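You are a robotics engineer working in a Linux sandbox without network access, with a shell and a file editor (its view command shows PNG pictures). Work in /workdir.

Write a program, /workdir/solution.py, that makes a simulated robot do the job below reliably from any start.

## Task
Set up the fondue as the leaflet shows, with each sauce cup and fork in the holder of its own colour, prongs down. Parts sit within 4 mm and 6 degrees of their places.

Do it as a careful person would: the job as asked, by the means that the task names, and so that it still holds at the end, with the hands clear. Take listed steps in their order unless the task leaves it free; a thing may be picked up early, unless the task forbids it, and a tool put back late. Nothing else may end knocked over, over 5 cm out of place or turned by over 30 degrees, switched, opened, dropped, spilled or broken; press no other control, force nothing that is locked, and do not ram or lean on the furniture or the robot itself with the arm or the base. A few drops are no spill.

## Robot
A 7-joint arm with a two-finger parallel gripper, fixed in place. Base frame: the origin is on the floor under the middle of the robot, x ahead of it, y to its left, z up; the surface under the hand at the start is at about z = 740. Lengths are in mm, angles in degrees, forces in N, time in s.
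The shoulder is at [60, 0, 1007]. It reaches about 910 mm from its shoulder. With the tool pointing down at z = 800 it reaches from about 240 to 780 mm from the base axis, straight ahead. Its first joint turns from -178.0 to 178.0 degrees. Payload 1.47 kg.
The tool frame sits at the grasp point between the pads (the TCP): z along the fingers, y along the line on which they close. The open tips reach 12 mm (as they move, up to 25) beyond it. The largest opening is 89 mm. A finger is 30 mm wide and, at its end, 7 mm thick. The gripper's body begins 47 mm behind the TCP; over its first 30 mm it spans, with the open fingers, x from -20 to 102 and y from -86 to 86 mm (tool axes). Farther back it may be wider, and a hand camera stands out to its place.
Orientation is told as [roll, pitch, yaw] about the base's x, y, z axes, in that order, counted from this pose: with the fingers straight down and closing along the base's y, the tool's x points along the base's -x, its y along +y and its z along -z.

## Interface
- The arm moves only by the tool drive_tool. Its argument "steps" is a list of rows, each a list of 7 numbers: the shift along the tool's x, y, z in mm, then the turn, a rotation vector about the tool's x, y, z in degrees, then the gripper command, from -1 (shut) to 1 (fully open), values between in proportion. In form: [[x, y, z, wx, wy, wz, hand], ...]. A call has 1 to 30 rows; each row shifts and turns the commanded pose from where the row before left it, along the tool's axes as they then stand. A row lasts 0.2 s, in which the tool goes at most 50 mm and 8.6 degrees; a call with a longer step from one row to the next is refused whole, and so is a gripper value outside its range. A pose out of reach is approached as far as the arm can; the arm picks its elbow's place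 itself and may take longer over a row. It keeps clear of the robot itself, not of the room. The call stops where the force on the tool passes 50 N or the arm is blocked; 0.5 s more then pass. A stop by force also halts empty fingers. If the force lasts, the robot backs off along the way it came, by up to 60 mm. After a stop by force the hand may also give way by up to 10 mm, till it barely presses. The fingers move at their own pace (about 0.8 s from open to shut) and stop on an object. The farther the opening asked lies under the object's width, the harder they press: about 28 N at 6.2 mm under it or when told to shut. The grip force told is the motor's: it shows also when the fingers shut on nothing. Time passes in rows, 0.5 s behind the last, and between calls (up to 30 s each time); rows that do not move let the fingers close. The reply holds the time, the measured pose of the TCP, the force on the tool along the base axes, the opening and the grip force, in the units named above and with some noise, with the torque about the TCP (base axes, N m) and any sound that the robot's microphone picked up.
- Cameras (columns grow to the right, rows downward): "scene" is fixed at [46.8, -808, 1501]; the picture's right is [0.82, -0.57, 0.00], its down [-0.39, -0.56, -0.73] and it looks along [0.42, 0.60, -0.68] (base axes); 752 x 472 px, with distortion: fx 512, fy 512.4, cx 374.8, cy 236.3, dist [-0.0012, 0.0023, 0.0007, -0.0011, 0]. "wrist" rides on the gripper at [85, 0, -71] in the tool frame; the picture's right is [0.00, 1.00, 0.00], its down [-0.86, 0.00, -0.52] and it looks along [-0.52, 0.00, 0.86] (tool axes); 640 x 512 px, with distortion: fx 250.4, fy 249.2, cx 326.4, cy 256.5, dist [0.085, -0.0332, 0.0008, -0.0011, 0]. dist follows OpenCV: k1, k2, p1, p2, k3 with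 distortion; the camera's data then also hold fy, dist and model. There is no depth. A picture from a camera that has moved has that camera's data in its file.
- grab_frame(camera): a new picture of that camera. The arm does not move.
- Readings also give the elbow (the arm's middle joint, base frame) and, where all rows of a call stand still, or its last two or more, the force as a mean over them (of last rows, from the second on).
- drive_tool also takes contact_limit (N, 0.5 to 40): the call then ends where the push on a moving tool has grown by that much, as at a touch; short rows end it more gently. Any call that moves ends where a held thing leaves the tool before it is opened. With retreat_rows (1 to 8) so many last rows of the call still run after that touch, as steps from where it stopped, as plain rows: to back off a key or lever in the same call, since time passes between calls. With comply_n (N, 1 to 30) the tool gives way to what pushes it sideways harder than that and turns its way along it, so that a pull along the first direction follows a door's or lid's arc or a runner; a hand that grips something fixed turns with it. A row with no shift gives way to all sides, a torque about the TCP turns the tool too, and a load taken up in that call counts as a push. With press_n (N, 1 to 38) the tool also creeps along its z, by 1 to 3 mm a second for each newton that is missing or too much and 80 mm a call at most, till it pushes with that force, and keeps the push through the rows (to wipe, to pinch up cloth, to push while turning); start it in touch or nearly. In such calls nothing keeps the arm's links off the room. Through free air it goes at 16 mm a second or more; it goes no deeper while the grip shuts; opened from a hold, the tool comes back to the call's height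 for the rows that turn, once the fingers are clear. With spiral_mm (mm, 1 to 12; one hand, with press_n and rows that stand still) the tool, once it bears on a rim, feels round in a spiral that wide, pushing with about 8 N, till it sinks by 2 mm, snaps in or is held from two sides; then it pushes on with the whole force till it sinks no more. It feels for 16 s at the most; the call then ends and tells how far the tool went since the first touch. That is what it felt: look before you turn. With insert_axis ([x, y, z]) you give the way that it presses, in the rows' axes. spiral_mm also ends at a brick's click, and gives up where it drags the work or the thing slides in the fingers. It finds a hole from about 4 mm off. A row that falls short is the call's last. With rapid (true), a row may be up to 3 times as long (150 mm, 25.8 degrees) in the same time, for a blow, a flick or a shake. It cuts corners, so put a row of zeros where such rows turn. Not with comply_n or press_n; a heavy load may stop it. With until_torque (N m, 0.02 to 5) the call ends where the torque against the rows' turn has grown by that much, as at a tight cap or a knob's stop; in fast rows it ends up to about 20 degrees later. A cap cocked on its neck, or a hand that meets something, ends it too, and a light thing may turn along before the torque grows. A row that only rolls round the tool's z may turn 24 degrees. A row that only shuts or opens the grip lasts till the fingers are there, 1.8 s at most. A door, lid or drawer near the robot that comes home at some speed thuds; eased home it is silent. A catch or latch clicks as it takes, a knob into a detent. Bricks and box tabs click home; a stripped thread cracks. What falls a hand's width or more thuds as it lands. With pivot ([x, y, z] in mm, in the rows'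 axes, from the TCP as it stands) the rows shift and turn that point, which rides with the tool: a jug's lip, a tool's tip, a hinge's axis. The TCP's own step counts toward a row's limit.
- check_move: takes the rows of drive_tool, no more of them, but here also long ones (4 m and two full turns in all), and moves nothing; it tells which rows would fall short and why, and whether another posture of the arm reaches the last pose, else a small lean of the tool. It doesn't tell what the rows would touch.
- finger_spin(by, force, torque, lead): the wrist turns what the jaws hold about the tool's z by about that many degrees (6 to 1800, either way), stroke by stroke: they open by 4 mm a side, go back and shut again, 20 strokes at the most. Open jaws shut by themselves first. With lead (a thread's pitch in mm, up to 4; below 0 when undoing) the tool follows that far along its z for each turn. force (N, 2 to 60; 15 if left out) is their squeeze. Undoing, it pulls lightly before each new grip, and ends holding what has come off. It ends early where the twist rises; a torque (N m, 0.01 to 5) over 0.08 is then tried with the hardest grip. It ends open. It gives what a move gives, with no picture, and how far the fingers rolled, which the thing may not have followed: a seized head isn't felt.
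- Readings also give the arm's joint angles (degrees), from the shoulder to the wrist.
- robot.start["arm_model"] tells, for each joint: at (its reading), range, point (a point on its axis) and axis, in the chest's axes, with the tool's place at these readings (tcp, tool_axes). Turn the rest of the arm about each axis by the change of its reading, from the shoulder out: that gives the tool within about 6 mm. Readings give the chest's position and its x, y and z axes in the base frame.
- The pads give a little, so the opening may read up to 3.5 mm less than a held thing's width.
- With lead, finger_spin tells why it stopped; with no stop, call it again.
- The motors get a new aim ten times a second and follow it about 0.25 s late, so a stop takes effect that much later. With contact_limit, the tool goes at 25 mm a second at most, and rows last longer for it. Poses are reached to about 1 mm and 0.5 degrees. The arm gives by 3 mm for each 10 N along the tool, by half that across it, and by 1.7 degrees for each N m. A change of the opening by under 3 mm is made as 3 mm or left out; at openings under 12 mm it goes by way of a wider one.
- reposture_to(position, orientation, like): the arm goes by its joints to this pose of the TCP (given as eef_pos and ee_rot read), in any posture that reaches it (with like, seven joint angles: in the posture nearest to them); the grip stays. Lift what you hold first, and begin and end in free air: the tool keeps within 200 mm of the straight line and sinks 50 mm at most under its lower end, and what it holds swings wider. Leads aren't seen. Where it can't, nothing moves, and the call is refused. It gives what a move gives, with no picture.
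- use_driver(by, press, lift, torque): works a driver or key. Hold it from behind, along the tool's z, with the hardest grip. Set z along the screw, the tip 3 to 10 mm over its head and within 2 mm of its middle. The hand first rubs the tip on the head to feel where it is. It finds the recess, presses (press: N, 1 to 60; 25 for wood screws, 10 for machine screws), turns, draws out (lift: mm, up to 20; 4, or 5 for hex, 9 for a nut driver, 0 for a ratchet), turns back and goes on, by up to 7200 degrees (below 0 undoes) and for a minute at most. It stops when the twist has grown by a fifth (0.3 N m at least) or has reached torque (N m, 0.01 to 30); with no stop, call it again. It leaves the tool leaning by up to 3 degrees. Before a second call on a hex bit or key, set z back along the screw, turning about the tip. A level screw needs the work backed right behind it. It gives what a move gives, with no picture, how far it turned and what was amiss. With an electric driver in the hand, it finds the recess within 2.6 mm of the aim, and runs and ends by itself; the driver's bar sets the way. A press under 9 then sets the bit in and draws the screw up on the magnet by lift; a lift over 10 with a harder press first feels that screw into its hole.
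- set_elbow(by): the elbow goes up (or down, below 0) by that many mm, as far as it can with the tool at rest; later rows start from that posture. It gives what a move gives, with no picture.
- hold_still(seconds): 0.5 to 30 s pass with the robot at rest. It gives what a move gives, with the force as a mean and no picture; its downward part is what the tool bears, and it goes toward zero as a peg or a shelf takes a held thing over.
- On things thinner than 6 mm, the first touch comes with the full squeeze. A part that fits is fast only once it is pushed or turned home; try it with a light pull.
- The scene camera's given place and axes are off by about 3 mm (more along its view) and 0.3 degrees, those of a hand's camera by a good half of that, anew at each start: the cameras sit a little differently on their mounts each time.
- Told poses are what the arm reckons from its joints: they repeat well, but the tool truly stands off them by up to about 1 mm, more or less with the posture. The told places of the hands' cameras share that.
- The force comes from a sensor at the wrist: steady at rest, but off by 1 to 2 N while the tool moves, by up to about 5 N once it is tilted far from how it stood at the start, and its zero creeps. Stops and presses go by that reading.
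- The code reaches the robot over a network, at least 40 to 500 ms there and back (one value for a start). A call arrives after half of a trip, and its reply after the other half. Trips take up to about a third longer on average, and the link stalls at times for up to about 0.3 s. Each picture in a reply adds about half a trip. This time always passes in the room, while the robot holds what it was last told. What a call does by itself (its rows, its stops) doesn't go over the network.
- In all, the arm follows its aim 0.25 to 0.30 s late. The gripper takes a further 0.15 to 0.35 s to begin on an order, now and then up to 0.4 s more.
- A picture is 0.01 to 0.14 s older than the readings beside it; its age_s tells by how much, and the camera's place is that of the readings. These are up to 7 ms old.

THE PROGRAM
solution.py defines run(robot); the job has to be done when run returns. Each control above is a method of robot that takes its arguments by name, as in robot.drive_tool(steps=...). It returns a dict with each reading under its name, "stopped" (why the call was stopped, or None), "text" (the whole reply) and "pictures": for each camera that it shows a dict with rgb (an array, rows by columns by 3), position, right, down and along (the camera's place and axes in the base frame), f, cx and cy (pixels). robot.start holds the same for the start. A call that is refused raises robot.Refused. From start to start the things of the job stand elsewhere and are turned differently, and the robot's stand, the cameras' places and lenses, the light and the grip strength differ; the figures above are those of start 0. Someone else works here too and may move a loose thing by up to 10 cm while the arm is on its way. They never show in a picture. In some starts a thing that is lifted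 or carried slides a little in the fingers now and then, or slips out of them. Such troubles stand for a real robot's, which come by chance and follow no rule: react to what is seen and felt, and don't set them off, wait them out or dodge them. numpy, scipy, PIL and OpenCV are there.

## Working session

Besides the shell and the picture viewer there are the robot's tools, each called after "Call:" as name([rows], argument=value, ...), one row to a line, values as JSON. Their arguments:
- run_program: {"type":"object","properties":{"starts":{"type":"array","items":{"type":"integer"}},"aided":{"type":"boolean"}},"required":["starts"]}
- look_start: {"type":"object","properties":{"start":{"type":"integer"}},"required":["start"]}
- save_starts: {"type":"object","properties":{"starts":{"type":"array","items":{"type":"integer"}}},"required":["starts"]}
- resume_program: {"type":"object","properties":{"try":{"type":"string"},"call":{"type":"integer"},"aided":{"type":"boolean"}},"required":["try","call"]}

Start 0 reads:
time_s: 0.0
eef_pos: [391.0, 20.4, 1065.7]
ee_rot: [0.0, 0.1, 0.1]
ft_force: [0.0, 0.0, 0.0]
torque: [0.0, 0.0, 0.0]
opening: 88.8
gripper_force: 0.1
joint angles: [73.9, -49.7, -45.3, 125.1, -32.9, 94.0, -141.8]
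elbow: [41.0, -202.0, 1224.9]
chest position: [-0.1, 0.2, 1007.1]
chest axes: [[1.0, 0.0004, 0.0], [-0.0004, 1.0, 0.0], [0.0, 0.0, 1.0]]
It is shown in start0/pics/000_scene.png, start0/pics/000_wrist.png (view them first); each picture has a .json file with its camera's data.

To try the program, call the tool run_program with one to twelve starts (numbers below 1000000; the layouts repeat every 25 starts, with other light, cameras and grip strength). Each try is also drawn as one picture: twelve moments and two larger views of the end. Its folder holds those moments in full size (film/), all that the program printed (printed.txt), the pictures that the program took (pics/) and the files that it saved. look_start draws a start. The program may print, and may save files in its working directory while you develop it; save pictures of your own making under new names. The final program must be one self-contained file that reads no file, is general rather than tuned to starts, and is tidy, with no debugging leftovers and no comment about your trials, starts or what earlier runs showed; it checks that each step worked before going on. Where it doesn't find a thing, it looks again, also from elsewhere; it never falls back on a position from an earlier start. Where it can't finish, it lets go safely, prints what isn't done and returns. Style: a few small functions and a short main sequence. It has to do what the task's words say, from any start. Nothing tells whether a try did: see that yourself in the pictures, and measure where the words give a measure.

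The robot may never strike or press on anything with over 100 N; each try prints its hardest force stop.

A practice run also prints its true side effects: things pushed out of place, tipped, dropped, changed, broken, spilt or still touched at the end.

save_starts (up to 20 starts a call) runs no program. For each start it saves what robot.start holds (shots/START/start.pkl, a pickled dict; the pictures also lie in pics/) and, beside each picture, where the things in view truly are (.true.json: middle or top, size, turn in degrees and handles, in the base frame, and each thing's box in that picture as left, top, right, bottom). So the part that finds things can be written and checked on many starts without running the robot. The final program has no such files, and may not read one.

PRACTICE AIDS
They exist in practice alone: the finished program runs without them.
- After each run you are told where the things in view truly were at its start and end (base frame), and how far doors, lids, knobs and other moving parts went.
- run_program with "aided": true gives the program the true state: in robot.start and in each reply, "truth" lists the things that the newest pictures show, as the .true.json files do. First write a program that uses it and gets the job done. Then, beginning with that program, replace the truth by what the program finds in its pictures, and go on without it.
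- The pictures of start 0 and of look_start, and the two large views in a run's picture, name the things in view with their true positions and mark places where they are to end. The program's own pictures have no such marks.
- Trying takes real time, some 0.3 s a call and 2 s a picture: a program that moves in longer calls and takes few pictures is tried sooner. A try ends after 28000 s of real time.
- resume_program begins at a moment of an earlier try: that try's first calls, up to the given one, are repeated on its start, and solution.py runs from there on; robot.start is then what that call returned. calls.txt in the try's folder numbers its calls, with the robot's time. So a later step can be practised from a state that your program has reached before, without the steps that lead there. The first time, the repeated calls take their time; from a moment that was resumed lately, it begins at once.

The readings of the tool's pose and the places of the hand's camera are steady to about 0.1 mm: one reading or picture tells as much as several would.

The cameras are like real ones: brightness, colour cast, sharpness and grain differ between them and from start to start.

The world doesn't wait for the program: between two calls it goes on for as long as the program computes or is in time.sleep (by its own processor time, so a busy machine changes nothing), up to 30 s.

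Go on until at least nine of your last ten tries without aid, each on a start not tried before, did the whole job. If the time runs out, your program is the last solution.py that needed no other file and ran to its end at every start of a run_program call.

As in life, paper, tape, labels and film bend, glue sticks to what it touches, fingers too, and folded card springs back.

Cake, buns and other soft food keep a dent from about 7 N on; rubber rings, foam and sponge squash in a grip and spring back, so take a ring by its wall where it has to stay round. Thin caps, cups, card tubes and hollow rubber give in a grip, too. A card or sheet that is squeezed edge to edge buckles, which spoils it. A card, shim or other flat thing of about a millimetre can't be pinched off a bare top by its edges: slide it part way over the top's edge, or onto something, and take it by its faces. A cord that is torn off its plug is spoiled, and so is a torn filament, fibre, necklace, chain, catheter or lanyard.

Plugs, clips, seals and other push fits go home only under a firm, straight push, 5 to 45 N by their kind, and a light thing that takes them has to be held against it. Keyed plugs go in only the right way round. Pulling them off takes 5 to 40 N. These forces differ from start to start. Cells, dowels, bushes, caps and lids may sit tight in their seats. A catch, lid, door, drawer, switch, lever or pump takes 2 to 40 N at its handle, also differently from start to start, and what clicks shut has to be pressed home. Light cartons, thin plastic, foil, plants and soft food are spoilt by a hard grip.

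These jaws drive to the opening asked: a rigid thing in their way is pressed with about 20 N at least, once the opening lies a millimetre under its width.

```bash
cd /workdir; ls -laR . | head -50; nproc; free -g; python3 -V; python3 -c "import cv2, scipy, numpy; print(cv2.__version__, scipy.__version__, numpy.__version__)"; cat start0/pics/*.json
```

```text
.:
total 16
drwxr-xr-x  4 agent agent 4096 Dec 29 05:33 .
drwxr-xr-x 22 root  root  4096 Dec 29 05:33 ..
drwxr-xr-x  2 agent agent 4096 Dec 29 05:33 pics
drwxr-xr-x  3 agent agent 4096 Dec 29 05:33 start0

./pics:
total 8
drwxr-xr-x 2 agent agent 4096 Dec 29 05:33 .
drwxr-xr-x 4 agent agent 4096 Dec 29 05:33 ..

./start0:
total 12
drwxr-xr-x 3 agent agent 4096 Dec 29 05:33 .
drwxr-xr-x 4 agent agent 4096 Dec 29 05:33 ..
drwxr-xr-x 2 agent agent 4096 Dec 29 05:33 pics

./start0/pics:
total 1020
drwxr-xr-x 2 agent agent   4096 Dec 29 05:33 .
drwxr-xr-x 3 agent agent   4096 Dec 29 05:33 ..
-rw-r--r-- 1 agent agent    275 Jan  1  1970 000_scene.json
-rw-r--r-- 1 agent agent 612081 Jan  1  1970 000_scene.png
-rw-r--r-- 1 agent agent    270 Jan  1  1970 000_wrist.json
-rw-r--r-- 1 agent agent 413136 Jan  1  1970 000_wrist.png
2
               total        used        free      shared  buff/cache   available
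Mem:               3           0           3           0           0           3
Swap:              0           0           0
Python 3.13.15
4.12.0 1.16.1 2.3.5
{"position": [46.8, -808.0, 1501.0], "right": [0.8223, -0.5691, 0.0], "down": [-0.3861, -0.5578, -0.7347], "along": [0.4181, 0.6041, -0.6784], "f": 512.0, "cx": 374.8, "cy": 236.3, "fy": 512.4, "dist": [-0.0012, 0.0023, 0.0007, -0.0011, 0], "model": "radial", "age_s": 0.077}{"position": [306.0, 20.0, 1135.8], "right": [-0.0007, 1.0, 0.0005], "down": [0.8571, 0.0003, 0.5152], "along": [0.5152, 0.0007, -0.8571], "f": 250.4, "cx": 326.4, "cy": 256.5, "fy": 249.2, "dist": [0.085, -0.0332, 0.0008, -0.0011, 0], "model": "radial", "age_s": 0.023}
```

View /workdir/start0/pics/000_scene.png

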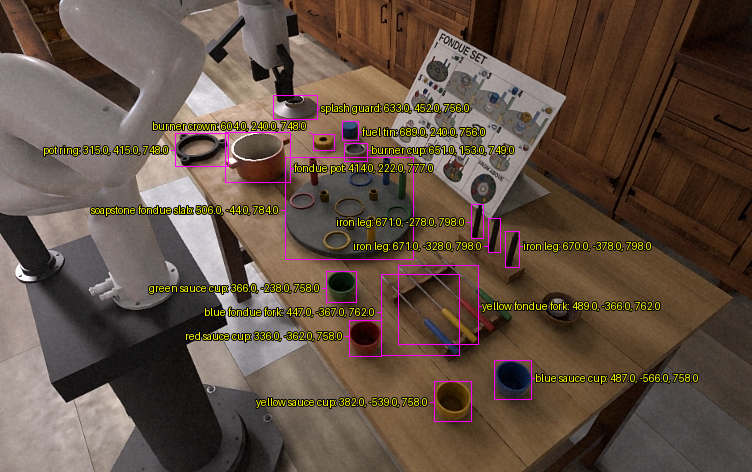

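View /workdir/start0/pics/000_wrist.png

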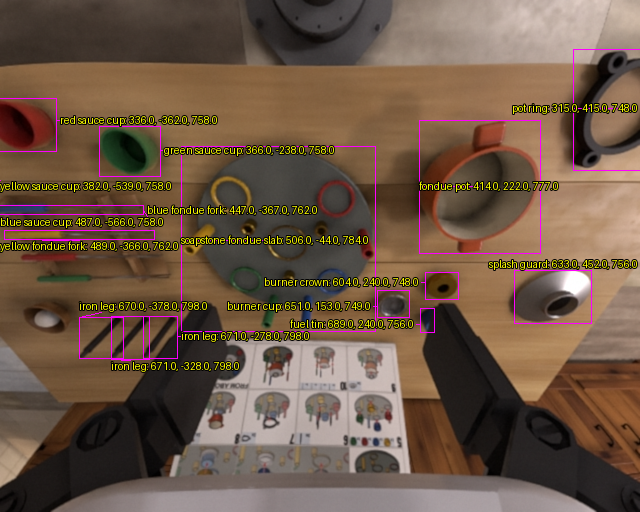

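Call:
save_starts(starts=[0,1,2,3,4,5,6,7,8,9,10,11])

```text
shots/0: start.pkl, pics/000_scene.true.json, pics/000_wrist.true.json
shots/1: start.pkl, pics/000_scene.true.json, pics/000_wrist.true.json
shots/2: start.pkl, pics/000_scene.true.json, pics/000_wrist.true.json
shots/3: start.pkl, pics/000_scene.true.json, pics/000_wrist.true.json
shots/4: start.pkl, pics/000_scene.true.json, pics/000_wrist.true.json
shots/5: start.pkl, pics/000_scene.true.json, pics/000_wrist.true.json
shots/6: start.pkl, pics/000_scene.true.json, pics/000_wrist.true.json
shots/7: start.pkl, pics/000_scene.true.json, pics/000_wrist.true.json
shots/8: start.pkl, pics/000_scene.true.json, pics/000_wrist.true.json
shots/9: start.pkl, pics/000_scene.true.json, pics/000_wrist.true.json
shots/10: start.pkl, pics/000_scene.true.json, pics/000_wrist.true.json
shots/11: start.pkl, pics/000_scene.true.json, pics/000_wrist.true.json
```

Call:
look_start(start=1)

```text
time_s: 0.0
eef_pos: [302.1, -415.5, 1099.2]
ee_rot: [0.0, 0.0, 0.1]
ft_force: [0.0, 0.0, 0.0]
torque: [0.0, 0.0, 0.0]
opening: 88.9
gripper_force: 0.0
joint angles: [-59.7, 0.8, -0.1, 94.3, 0.0, 84.8, 120.1]
elbow: [88.0, -49.1, 1298.9]
chest position: [0.1, 0.1, 1007.1]
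chest axes: [[1.0, 0.0004, 0.0], [-0.0004, 1.0, 0.0], [0.0, 0.0, 1.0]]
pictures: runs/002_start1/pics/000_scene.png, runs/002_start1/pics/000_wrist.png
```

```bash
cd /workdir; ls -R shots/0 runs; cat shots/0/pics/000_scene.true.json; echo; cat shots/0/pics/000_wrist.true.json; python3 -c "
import pickle
s=pickle.load(open('shots/0/start.pkl','rb'))
for k,v in s.items():
    if k=='pictures':
        for c,p in v.items(): print(c,{a:(b if a!='rgb' else b.shape) for a,b in p.items()})
    else: print(k,v)
"
```

```text
runs:
002_start1

runs/002_start1:
pics

runs/002_start1/pics:
000_scene.json
000_scene.png
000_wrist.json
000_wrist.png

shots/0:
pics
start.pkl

shots/0/pics:
000_scene.json
000_scene.png
000_scene.true.json
000_wrist.json
000_wrist.png
000_wrist.true.json
{"time_s": 0.0, "things": [{"name": "soapstone fondue slab", "centre": [506.0, -44.0, 784.0], "size": [290.0, 290.0, 88.0], "yaw": -91.0, "tilt": 0, "foot_top_z": [740.0, 828.0], "box": [285, 157, 413, 259]}, {"name": "burner cup", "centre": [651.0, 153.0, 749.0], "size": [58.0, 58.0, 18.0], "yaw": 85.0, "tilt": 0, "foot_top_z": [740.0, 758.0], "box": [344, 143, 367, 161]}, {"name": "fuel tin", "centre": [689.0, 240.0, 756.0], "size": [44.0, 44.0, 32.0], "yaw": -118.0, "tilt": 0, "foot_top_z": [740.0, 772.0], "box": [342, 121, 358, 140]}, {"name": "burner crown", "centre": [604.0, 240.0, 748.0], "size": [53.0, 53.0, 17.0], "yaw": 52.0, "tilt": 0, "foot_top_z": [740.0, 757.0], "box": [313, 134, 334, 150]}, {"name": "iron leg", "centre": [671.0, -278.0, 798.0], "size": [12.0, 12.0, 105.0], "yaw": -91.0, "tilt": 0, "foot_top_z": [746.0, 851.0], "box": [471, 204, 483, 238]}, {"name": "iron leg", "centre": [671.0, -328.0, 798.0], "size": [12.0, 12.0, 105.0], "yaw": -91.0, "tilt": 0, "foot_top_z": [746.0, 851.0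], "box": [488, 218, 500, 252]}, {"name": "iron leg", "centre": [670.0, -378.0, 798.0], "size": [12.0, 12.0, 105.0], "yaw": -91.0, "tilt": 0, "foot_top_z": [746.0, 851.0], "box": [505, 231, 519, 267]}, {"name": "pot ring", "centre": [315.0, 415.0, 748.0], "size": [134.0, 131.0, 16.0], "yaw": 12.0, "tilt": 0, "foot_top_z": [740.0, 756.0], "box": [175, 133, 228, 166]}, {"name": "fondue pot", "centre": [414.0, 222.0, 777.0], "size": [172.0, 124.0, 74.0], "yaw": 9.0, "tilt": 0, "foot_top_z": [740.0, 814.0], "box": [225, 132, 290, 182]}, {"name": "splash guard", "centre": [633.0, 452.0, 756.0], "size": [126.0, 126.0, 32.0], "yaw": -34.0, "tilt": 0, "foot_top_z": [740.0, 772.0], "box": [273, 95, 317, 119]}, {"name": "green sauce cup", "centre": [366.0, -238.0, 758.0], "size": [54.0, 54.0, 36.0], "yaw": -87.0, "tilt": 0, "foot_top_z": [740.0, 776.0], "box": [326, 271, 356, 302]}, {"name": "red sauce cup", "centre": [336.0, -362.0, 758.0], "size": [54.0, 54.0, 36.0], "yaw": 55.0, "tilt": 0, "foot_top_z": [740.0, 776.0], "box": [349, 320, 381, 356]}, {"name": "blue sauce cup", "centre": [487.0, -566.0, 758.0], "size": [54.0, 54.0, 36.0], "yaw": 166.0, "tilt": 0, "foot_top_z": [740.0, 776.0], "box": [494, 360, 531, 399]}, {"name": "yellow sauce cup", "centre": [382.0, -539.0, 758.0], "size": [54.0, 54.0, 36.0], "yaw": 25.0, "tilt": 0, "foot_top_z": [740.0, 776.0], "box": [434, 381, 471, 421]}, {"name": "blue fondue fork", "centre": [447.0, -367.0, 762.0], "size": [12.0, 12.0, 220.0], "yaw": 1.0, "tilt": 90, "foot_top_z": [755.0, 769.0], "box": [381, 274, 459, 355]}, {"name": "yellow fondue fork", "centre": [489.0, -366.0, 762.0], "size": [12.0, 12.0, 220.0], "yaw": 1.0, "tilt": 90, "foot_top_z": [755.0, 769.0], "box": [398, 265, 478, 344]}]}
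{"time_s": 0.0, "things": [{"name": "soapstone fondue slab", "centre": [506.0, -44.0, 784.0], "size": [290.0, 290.0, 88.0], "yaw": -91.0, "tilt": 0, "foot_top_z": [740.0, 828.0], "box": [181, 146, 375, 331]}, {"name": "burner cup", "centre": [651.0, 153.0, 749.0], "size": [58.0, 58.0, 18.0], "yaw": 85.0, "tilt": 0, "foot_top_z": [740.0, 758.0], "box": [377, 290, 409, 317]}, {"name": "fuel tin", "centre": [689.0, 240.0, 756.0], "size": [44.0, 44.0, 32.0], "yaw": -118.0, "tilt": 0, "foot_top_z": [740.0, 772.0], "box": [420, 308, 434, 332]}, {"name": "burner crown", "centre": [604.0, 240.0, 748.0], "size": [53.0, 53.0, 17.0], "yaw": 52.0, "tilt": 0, "foot_top_z": [740.0, 757.0], "box": [425, 272, 458, 299]}, {"name": "iron leg", "centre": [671.0, -278.0, 798.0], "size": [12.0, 12.0, 105.0], "yaw": -91.0, "tilt": 0, "foot_top_z": [746.0, 851.0], "box": [143, 316, 177, 358]}, {"name": "iron leg", "centre": [671.0, -328.0, 798.0], "size": [12.0, 12.0, 105.0], "yaw": -91.0, "tilt": 0, "foot_top_z": [746.0, 851.0], "box": [111, 316, 149, 359]}, {"name": "iron leg", "centre": [670.0, -378.0, 798.0], "size": [12.0, 12.0, 105.0], "yaw": -91.0, "tilt": 0, "foot_top_z": [746.0, 851.0], "box": [79, 317, 123, 358]}, {"name": "pot ring", "centre": [315.0, 415.0, 748.0], "size": [134.0, 131.0, 16.0], "yaw": 12.0, "tilt": 0, "foot_top_z": [740.0, 756.0], "box": [573, 49, 694, 170]}, {"name": "fondue pot", "centre": [414.0, 222.0, 777.0], "size": [172.0, 124.0, 74.0], "yaw": 9.0, "tilt": 0, "foot_top_z": [740.0, 814.0], "box": [419, 120, 540, 253]}, {"name": "splash guard", "centre": [633.0, 452.0, 756.0], "size": [126.0, 126.0, 32.0], "yaw": -34.0, "tilt": 0, "foot_top_z": [740.0, 772.0], "box": [514, 270, 591, 323]}, {"name": "green sauce cup", "centre": [366.0, -238.0, 758.0], "size": [54.0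, 54.0, 36.0], "yaw": -87.0, "tilt": 0, "foot_top_z": [740.0, 776.0], "box": [99, 126, 160, 176]}, {"name": "red sauce cup", "centre": [336.0, -362.0, 758.0], "size": [54.0, 54.0, 36.0], "yaw": 55.0, "tilt": 0, "foot_top_z": [740.0, 776.0], "box": [-14, 98, 56, 151]}, {"name": "blue sauce cup", "centre": [487.0, -566.0, 758.0], "size": [54.0, 54.0, 36.0], "yaw": 166.0, "tilt": 0, "foot_top_z": [740.0, 776.0], "box": [-48, 214, -18, 252]}, {"name": "yellow sauce cup", "centre": [382.0, -539.0, 758.0], "size": [54.0, 54.0, 36.0], "yaw": 25.0, "tilt": 0, "foot_top_z": [740.0, 776.0], "box": [-46, 160, -41, 177]}, {"name": "blue fondue fork", "centre": [447.0, -367.0, 762.0], "size": [12.0, 12.0, 220.0], "yaw": 1.0, "tilt": 90, "foot_top_z": [755.0, 769.0], "box": [-13, 205, 143, 214]}, {"name": "yellow fondue fork", "centre": [489.0, -366.0, 762.0], "size": [12.0, 12.0, 220.0], "yaw": 1.0, "tilt": 90, "foot_top_z": [755.0, 769.0], "box": [4, 230, 154, 239]}]}stopped None
text time_s: 0.0
eef_pos: [391.0, 20.4, 1065.7]
ee_rot: [0.0, 0.1, 0.1]
ft_force: [0.0, 0.0, 0.0]
torque: [0.0, 0.0, 0.0]
opening: 88.8
gripper_force: 0.1
joint angles: [73.9, -49.7, -45.3, 125.1, -32.9, 94.0, -141.8]
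elbow: [41.0, -202.0, 1224.9]
chest position: [-0.1, 0.2, 1007.1]
chest axes: [[1.0, 0.0004, 0.0], [-0.0004, 1.0, 0.0], [0.0, 0.0, 1.0]]
time_s 0.0
eef_pos [391.0, 20.4, 1065.7]
ee_rot [0.0, 0.1, 0.1]
ft_force [0.0, 0.0, 0.0]
torque [0.0, 0.0, 0.0]
opening 88.8
gripper_force 0.1
joint angles [73.9, -49.7, -45.3, 125.1, -32.9, 94.0, -141.8]
elbow [41.0, -202.0, 1224.9]
chest position [-0.1, 0.2, 1007.1]
chest axes [[1.0, 0.0004, 0.0], [-0.0004, 1.0, 0.0], [0.0, 0.0, 1.0]]
scene {'position': array([  46.8, -808. , 1501. ]), 'right': array([ 0.8223, -0.5691,  0.    ]), 'down': array([-0.3861, -0.5578, -0.7347]), 'along': array([ 0.4181,  0.6041, -0.6784]), 'f': 512.0, 'cx': 374.8, 'cy': 236.3, 'fy': 512.4, 'dist': array([-0.0012,  0.0023,  0.0007, -0.0011,  0.    ]), 'model': 'radial', 'age_s': 0.077, 'rgb': (472, 752, 3)}
wrist {'position': array([ 306. ,   20. , 1135.8]), 'right': array([-7.e-04,  1.e+00,  5.e-04]), 'down': array([8.571e-01, 3.000e-04, 5.152e-01]), 'along': array([ 5.152e-01,  7.000e-04, -8.571e-01]), 'f': 250.4, 'cx': 326.4, 'cy': 256.5, 'fy': 249.2, 'dist': array([ 0.085 , -0.0332,  0.0008, -0.0011,  0.    ]), 'model': 'radial', 'age_s': 0.023, 'rgb': (512, 640, 3)}
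arm_model {'at': [73.9, -49.72, -45.34, 125.08, -32.89, 93.95, -141.84], 'range': [[-175.0, 175.0], [-116.0, 118.0], [-175.0, 175.0], [-3.0, 181.0], [-175.0, 175.0], [-95.0, 178.0], [-175.0, 175.0]], 'point': [[60.0, 0.0, 0.0], [60.0, 0.0, 0.0], [-2.0, -214.8, 189.4], [40.5, -202.2, 217.6], [331.6, -26.6, 305.5], [331.6, -26.6, 305.5], [391.2, 20.4, 208.4]], 'axis': [[0.0, 0.0, 1.0], [-0.9608, 0.2772, 0.0], [-0.2115, -0.733, 0.6465], [-0.5479, 0.6367, 0.5426], [0.7839, 0.6172, 0.0673], [-0.6187, 0.7856, 0.001], [-0.0019, -0.0002, -1.0]], 'slides': [False, False, False, False, False, False, False], 'tcp': [390.9, 20.3, 58.6], 'tool_axes': [[-1.0, -0.001, 0.0019], [-0.001, 1.0, -0.0002], [-0.0019, -0.0002, -1.0]]}
```

View /workdir/runs/002_start1/pics/000_scene.png

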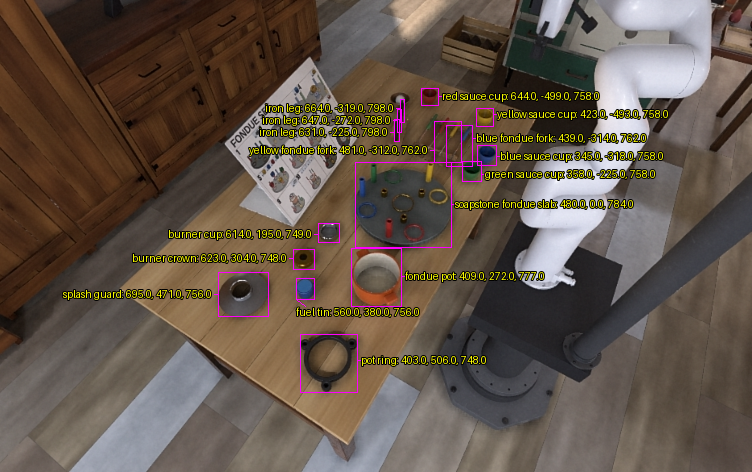

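View /workdir/runs/002_start1/pics/000_wrist.png

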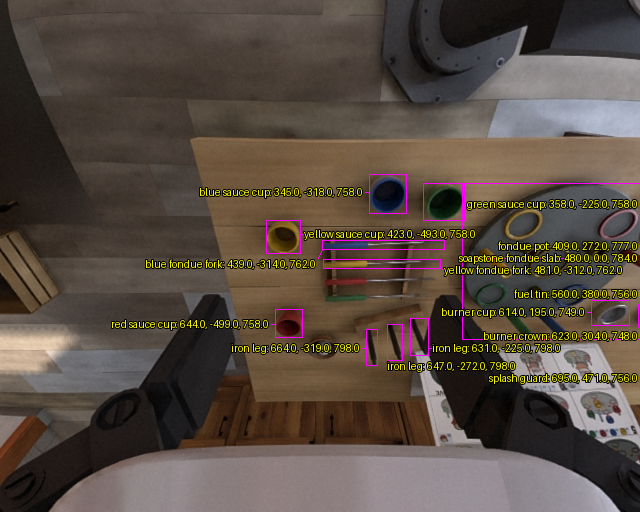

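```bash
cd /workdir; mkdir -p v; cat > mont.py <<'E'
import sys, cv2, numpy as np
def mont(files, out, cols=3, scale=1.0):
    ims=[cv2.imread(f) if isinstance(f,str) else f for f in files]
    ims=[cv2.resize(i,None,fx=scale,fy=scale,interpolation=cv2.INTER_AREA if scale<1 else cv2.INTER_CUBIC) for i in ims]
    h=max(i.shape[0] for i in ims); w=max(i.shape[1] for i in ims)
    rows=(len(ims)+cols-1)//cols
    M=np.zeros((rows*h,cols*w,3),np.uint8)
    for k,i in enumerate(ims):
        M[k//cols*h:k//cols*h+i.shape[0],k%cols*w:k%cols*w+i.shape[1]]=i
    cv2.imwrite(out,M)
if __name__=='__main__':
    mont(sys.argv[4:],sys.argv[1],int(sys.argv[2]),float(sys.argv[3]))
E
python3 mont.py v/a.png 2 1 shots/{2,3,4,5,6,7}/pics/000_scene.png
python3 - <<'E'
import json,pickle
for s in range(12):
    st=pickle.load(open(f'/workdir/shots/{s}/start.pkl','rb'))
    print(s,st['eef_pos'],st['ee_rot'],st['joint angles'],st['chest position'],st['pictures']['scene']['position'],st['pictures']['scene']['f'],st['pictures']['scene']['rgb'].shape,st['pictures']['wrist']['f'],st['pictures']['wrist']['rgb'].shape)
    t=json.load(open(f'/workdir/shots/{s}/pics/000_scene.true.json'))
    print('   ',[(x['name'].replace(' fondue','').replace(' sauce',''),*[int(a) for a in x['centre']],int(x['yaw'])) for x in t['things']])
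E
```

```text
0 [391.0, 20.4, 1065.7] [0.0, 0.1, 0.1] [73.9, -49.7, -45.3, 125.1, -32.9, 94.0, -141.8] [-0.1, 0.2, 1007.1] [  46.8 -808.  1501. ] 512.0 (472, 752, 3) 250.4 (512, 640, 3)
    [('soapstone slab', 506, -44, 784, -91), ('burner cup', 651, 153, 749, 85), ('fuel tin', 689, 240, 756, -118), ('burner crown', 604, 240, 748, 52), ('iron leg', 671, -278, 798, -91), ('iron leg', 671, -328, 798, -91), ('iron leg', 670, -378, 798, -91), ('pot ring', 315, 415, 748, 12), ('fondue pot', 414, 222, 777, 9), ('splash guard', 633, 452, 756, -34), ('green cup', 366, -238, 758, -87), ('red cup', 336, -362, 758, 55), ('blue cup', 487, -566, 758, 166), ('yellow cup', 382, -539, 758, 25), ('blue fork', 447, -367, 762, 1), ('yellow fork', 489, -366, 762, 1)]
1 [302.1, -415.5, 1099.2] [0.0, 0.0, 0.1] [-59.7, 0.8, -0.1, 94.3, 0.0, 84.8, 120.1] [0.1, 0.1, 1007.1] [ 140.2  723.3 1708.9] 414.3 (472, 752, 3) 250.4 (512, 640, 3)
    [('soapstone slab', 480, 0, 784, -90), ('burner cup', 614, 195, 749, -97), ('fuel tin', 560, 380, 756, -1), ('burner crown', 623, 304, 748, -51), ('iron leg', 631, -225, 798, -70), ('iron leg', 647, -272, 798, -70), ('iron leg', 664, -319, 798, -70), ('pot ring', 403, 506, 748, 32), ('fondue pot', 409, 272, 777, -31), ('splash guard', 695, 471, 756, 136), ('green cup', 358, -225, 758, -63), ('red cup', 644, -499, 758, 179), ('blue cup', 345, -318, 758, -76), ('yellow cup', 423, -493, 758, -82), ('blue fork', 439, -314, 762, 3), ('yellow fork', 481, -312, 762, 3)]
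2 [413.7, -207.3, 1099.7] [0.0, 0.0, 0.0] [-43.9, -13.3, 11.7, 108.8, 2.7, 84.2, 147.2] [-0.1, 0.1, 1007.0] [  38.1  732.7 1534.6] 430.9 (472, 752, 3) 250.4 (512, 640, 3)
    [('soapstone slab', 480, 10, 784, -89), ('burner cup', 643, 215, 749, -58), ('fuel tin', 705, 332, 756, -156), ('burner crown', 547, 275, 748, -80), ('iron leg', 671, -218, 798, -98), ('iron leg', 664, -268, 798, -98), ('iron leg', 657, -317, 798, -98), ('pot ring', 382, 441, 748, 166), ('fondue pot', 410, 271, 777, 2), ('splash guard', 635, 467, 756, -32), ('green cup', 348, -185, 758, -90), ('red cup', 334, -299, 758, 47), ('blue cup', 438, -470, 758, 83), ('yellow cup', 329, -476, 758, -42), ('blue fork', 436, -294, 762, -2), ('yellow fork', 478, -295, 762, -2)]
3 [480.0, -87.4, 1069.8] [0.0, 0.0, 0.1] [-54.9, -12.8, 38.3, 110.5, 8.0, 79.8, 161.2] [-0.0, -0.0, 1006.8] [ -57.2 -725.4 1506.6] 517.9 (472, 752, 3) 250.4 (512, 640, 3)
    [('soapstone slab', 480, 0, 784, -90), ('burner cup', 634, 196, 749, -88), ('fuel tin', 681, 305, 756, 71), ('burner crown', 513, 263, 748, -100), ('iron leg', 647, -208, 798, -104), ('iron leg', 635, -256, 798, -104), ('iron leg', 623, -305, 798, -104), ('pot ring', 327, 445, 748, 161), ('fondue pot', 371, 265, 777, 0), ('splash guard', 556, 384, 756, 79), ('green cup', 323, -194, 758, -93), ('red cup', 325, -402, 758, -62), ('blue cup', 419, -485, 758, 86), ('yellow cup', 319, -500, 758, -116), ('blue fork', 421, -284, 762, -6), ('yellow fork', 463, -289, 762, -6)]
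4 [465.2, 207.2, 1014.3] [-0.1, 0.0, 0.1] [28.9, -4.3, -1.7, 113.9, -0.2, 70.4, -152.8] [0.1, 0.0, 1007.2] [-434.4  724.1 1578.1] 402.6 (472, 752, 3) 250.4 (512, 640, 3)
    [('soapstone slab', 370, 379, 784, -46), ('burner cup', 300, 660, 749, -41), ('fuel tin', 33, 576, 756, -90), ('burner crown', 413, 726, 748, 145), ('iron leg', 662, 347, 798, -52), ('iron leg', 692, 307, 798, -52), ('iron leg', 723, 268, 798, -52), ('pot ring', -52, 675, 748, 27), ('fondue pot', 134, 498, 777, 45), ('splash guard', 143, 716, 756, 130), ('green cup', 415, 147, 758, -39), ('red cup', 465, 62, 758, -46), ('blue cup', 735, 42, 758, 19), ('yellow cup', 541, 12, 758, -3), ('blue fork', 557, 133, 762, 34), ('yellow fork', 592, 157, 762, 34)]
5 [389.5, 42.3, 1111.2] [0.0, 0.1, -0.1] [77.8, -46.1, -42.8, 117.0, -29.7, 99.1, -140.0] [0.1, -0.1, 1007.1] [  150.5 -1234.2  1637.4] 630.1 (472, 752, 3) 250.4 (512, 640, 3)
    [('soapstone slab', 525, -89, 784, -93), ('burner cup', 684, 121, 749, 110), ('fuel tin', 680, 228, 756, -33), ('burner crown', 532, 135, 748, 152), ('iron leg', 644, -293, 798, -80), ('iron leg', 653, -342, 798, -80), ('iron leg', 662, -391, 798, -80), ('pot ring', 409, 372, 748, 146), ('fondue pot', 375, 173, 777, 0), ('splash guard', 700, 397, 756, 11), ('green cup', 328, -269, 758, -95), ('red cup', 359, -380, 758, -101), ('blue cup', 349, -461, 758, -76), ('yellow cup', 389, -572, 758, 80), ('blue fork', 425, -415, 762, 2), ('yellow fork', 467, -414, 762, 2)]
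6 [417.4, -333.2, 1058.8] [0.0, 0.0, 0.1] [-57.1, 1.8, 14.3, 99.8, -0.4, 78.4, 137.3] [0.0, 0.1, 1006.9] [ 103.   680.5 2049.9] 558.0 (472, 752, 3) 250.4 (512, 640, 3)
    [('soapstone slab', 500, -96, 784, -93), ('burner cup', 614, 120, 749, -89), ('fuel tin', 736, 140, 756, 105), ('burner crown', 532, 110, 748, -79), ('iron leg', 640, -318, 798, -89), ('iron leg', 641, -368, 798, -89), ('iron leg', 642, -418, 798, -89), ('pot ring', 397, 361, 748, 51), ('fondue pot', 390, 160, 777, -1), ('splash guard', 727, 321, 756, -124), ('green cup', 342, -472, 758, -163), ('red cup', 330, -388, 758, -105), ('blue cup', 483, -596, 758, -120), ('yellow cup', 367, -643, 758, -83), ('blue fork', 429, -430, 762, 14), ('yellow fork', 470, -420, 762, 14)]
7 [208.8, -488.8, 1041.4] [-0.1, 0.0, 0.1] [-72.4, 6.1, -0.7, 97.4, 0.1, 76.4, 106.8] [-0.1, 0.1, 1007.0] [ 106.1  803.4 1949.7] 547.6 (472, 752, 3) 250.4 (512, 640, 3)
    [('soapstone slab', 484, -137, 784, -95), ('burner cup', 569, 196, 749, 97), ('fuel tin', 561, 68, 756, -24), ('burner crown', 677, 231, 748, 75), ('iron leg', 677, -350, 798, -99), ('iron leg', 669, -399, 798, -99), ('iron leg', 661, -448, 798, -99), ('pot ring', 380, 349, 748, 127), ('fondue pot', 395, 119, 777, -9), ('splash guard', 682, 364, 756, -103), ('green cup', 367, -345, 758, -74), ('red cup', 357, -425, 758, -92), ('blue cup', 351, -514, 758, -179), ('yellow cup', 374, -655, 758, 88), ('blue fork', 435, -465, 762, 0), ('yellow fork', 477, -465, 762, 0)]
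8 [379.2, 97.2, 1107.6] [0.0, 0.0, 0.0] [67.6, -36.0, -34.5, 118.8, -19.4, 91.9, -142.1] [0.2, 0.2, 1006.9] [  -73.9 -1186.7  1607.7] 630.1 (472, 752, 3) 250.4 (512, 640, 3)
    [('soapstone slab', 478, -88, 784, -86), ('burner cup', 679, 134, 749, -70), ('fuel tin', 562, 163, 756, 117), ('burner crown', 819, 163, 748, 167), ('iron leg', 645, -323, 798, -97), ('iron leg', 639, -373, 798, -97), ('iron leg', 633, -422, 798, -97), ('pot ring', 374, 329, 748, 34), ('fondue pot', 401, 155, 777, -1), ('splash guard', 580, 341, 756, -76), ('green cup', 348, -285, 758, -90), ('red cup', 319, -418, 758, -125), ('blue cup', 468, -594, 758, 61), ('yellow cup', 334, -581, 758, 21), ('blue fork', 426, -371, 762, -10), ('yellow fork', 467, -378, 762, -10)]
9 [447.6, -15.2, 1038.4] [-0.1, 0.0, 0.2] [79.0, -46.3, -57.8, 120.3, -37.9, 89.1, -148.0] [-0.2, 0.1, 1006.9] [ -16.4 1016.7 2342.5] 630.1 (472, 752, 3) 250.4 (512, 640, 3)
    [('soapstone slab', 480, 0, 784, -90), ('burner cup', 597, 206, 749, -77), ('fuel tin', 699, 337, 756, -95), ('burner crown', 576, 300, 748, 78), ('iron leg', 662, -239, 798, -108), ('iron leg', 646, -286, 798, -108), ('iron leg', 631, -334, 798, -108), ('pot ring', 401, 477, 748, -21), ('fondue pot', 375, 256, 777, 3), ('splash guard', 578, 429, 756, -103), ('green cup', 349, -222, 758, -98), ('red cup', 342, -321, 758, 155), ('blue cup', 443, -478, 758, -53), ('yellow cup', 326, -462, 758, -43), ('blue fork', 419, -304, 762, -5), ('yellow fork', 461, -307, 762, -5)]
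10 [178.0, -412.6, 1112.6] [0.0, 0.1, 0.0] [-74.2, -8.9, 0.2, 102.6, 0.0, 86.3, 105.9] [0.0, -0.0, 1006.8] [  30.   309.5 1788. ] 465.1 (472, 752, 3) 250.4 (512, 640, 3)
    [('soapstone slab', 462, -122, 784, -90), ('burner cup', 672, 168, 749, -8), ('fuel tin', 659, 35, 756, -114), ('burner crown', 570, 188, 748, 163), ('iron leg', 633, -369, 798, -69), ('iron leg', 651, -416, 798, -69), ('iron leg', 669, -462, 798, -69), ('pot ring', 409, 310, 748, 69), ('fondue pot', 392, 116, 777, 3), ('splash guard', 707, 306, 756, -141), ('green cup', 546, -615, 758, -121), ('red cup', 317, -470, 758, 82), ('blue cup', 346, -568, 758, -52), ('yellow cup', 340, -706, 758, -75), ('blue fork', 438, -449, 762, 3), ('yellow fork', 480, -447, 762, 3)]
11 [431.5, 28.1, 1048.5] [0.0, 0.0, 0.0] [80.4, -45.1, -53.6, 121.6, -34.7, 89.3, -142.9] [-0.0, -0.1, 1007.1] [-296.4  814.8 1538.4] 409.7 (472, 752, 3) 250.4 (512, 640, 3)
    [('soapstone slab', 444, 314, 784, -43), ('burner cup', 382, 699, 749, 128), ('fuel tin', 488, 558, 756, -71), ('burner crown', 310, 570, 748, -38), ('iron leg', 718, 257, 798, -25), ('iron leg', 764, 236, 798, -25), ('iron leg', 809, 215, 798, -25), ('pot ring', 33, 607, 748, -79), ('fondue pot', 191, 434, 777, 50), ('splash guard', 199, 724, 756, 66), ('green cup', 483, 80, 758, -45), ('red cup', 508, -11, 758, -59), ('blue cup', 590, -48, 758, -12), ('yellow cup', 639, -138, 758, 16), ('blue fork', 639, 45, 762, 43), ('yellow fork', 670, 74, 762, 43)]
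```

View /workdir/v/a.png

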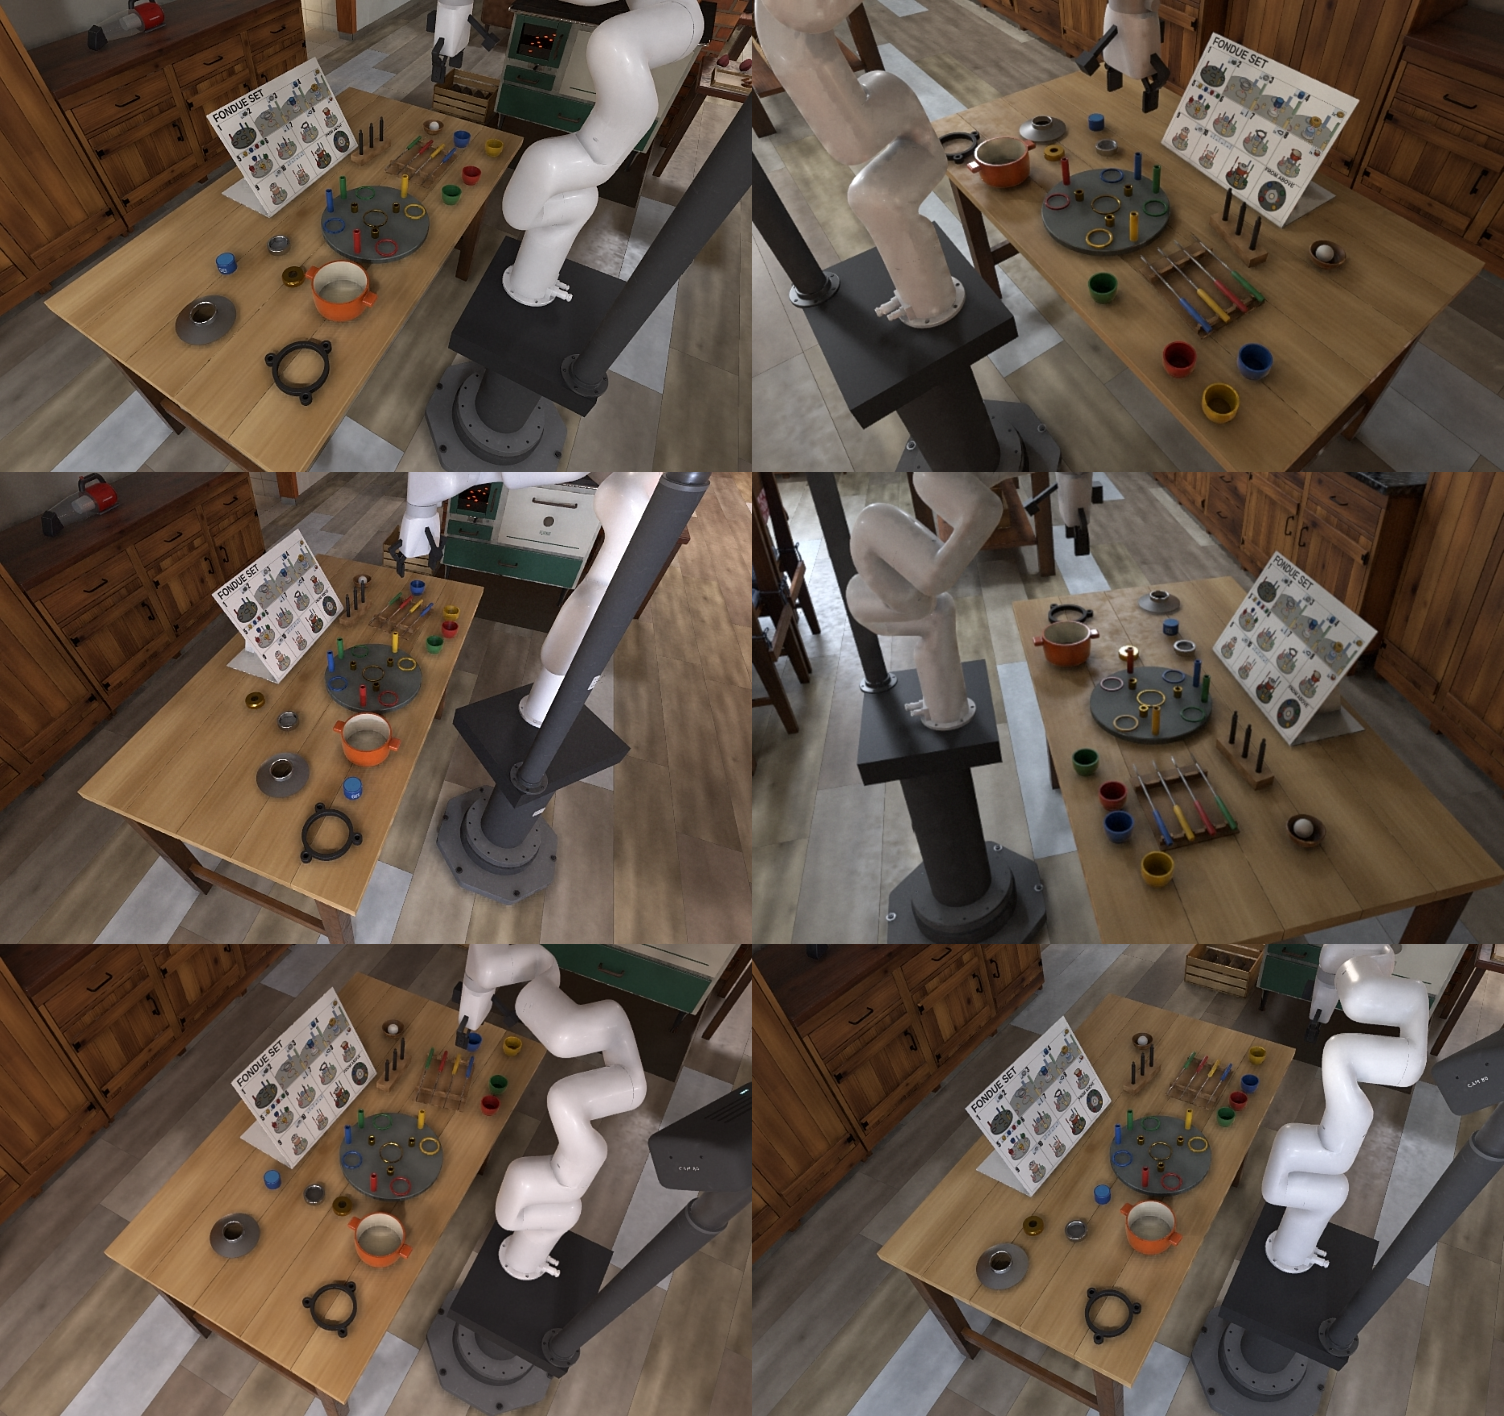

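Call:
save_starts(starts=[12,13,14,15,16,17,18,19,20,21,22,23,24])

```text
shots/12: start.pkl, pics/000_scene.true.json, pics/000_wrist.true.json
shots/13: start.pkl, pics/000_scene.true.json, pics/000_wrist.true.json
shots/14: start.pkl, pics/000_scene.true.json, pics/000_wrist.true.json
shots/15: start.pkl, pics/000_scene.true.json, pics/000_wrist.true.json
shots/16: start.pkl, pics/000_scene.true.json, pics/000_wrist.true.json
shots/17: start.pkl, pics/000_scene.true.json, pics/000_wrist.true.json
shots/18: start.pkl, pics/000_scene.true.json, pics/000_wrist.true.json
shots/19: start.pkl, pics/000_scene.true.json, pics/000_wrist.true.json
shots/20: start.pkl, pics/000_scene.true.json, pics/000_wrist.true.json
shots/21: start.pkl, pics/000_scene.true.json, pics/000_wrist.true.json
shots/22: start.pkl, pics/000_scene.true.json, pics/000_wrist.true.json
shots/23: start.pkl, pics/000_scene.true.json, pics/000_wrist.true.json
shots/24: start.pkl, pics/000_scene.true.json, pics/000_wrist.true.json
```

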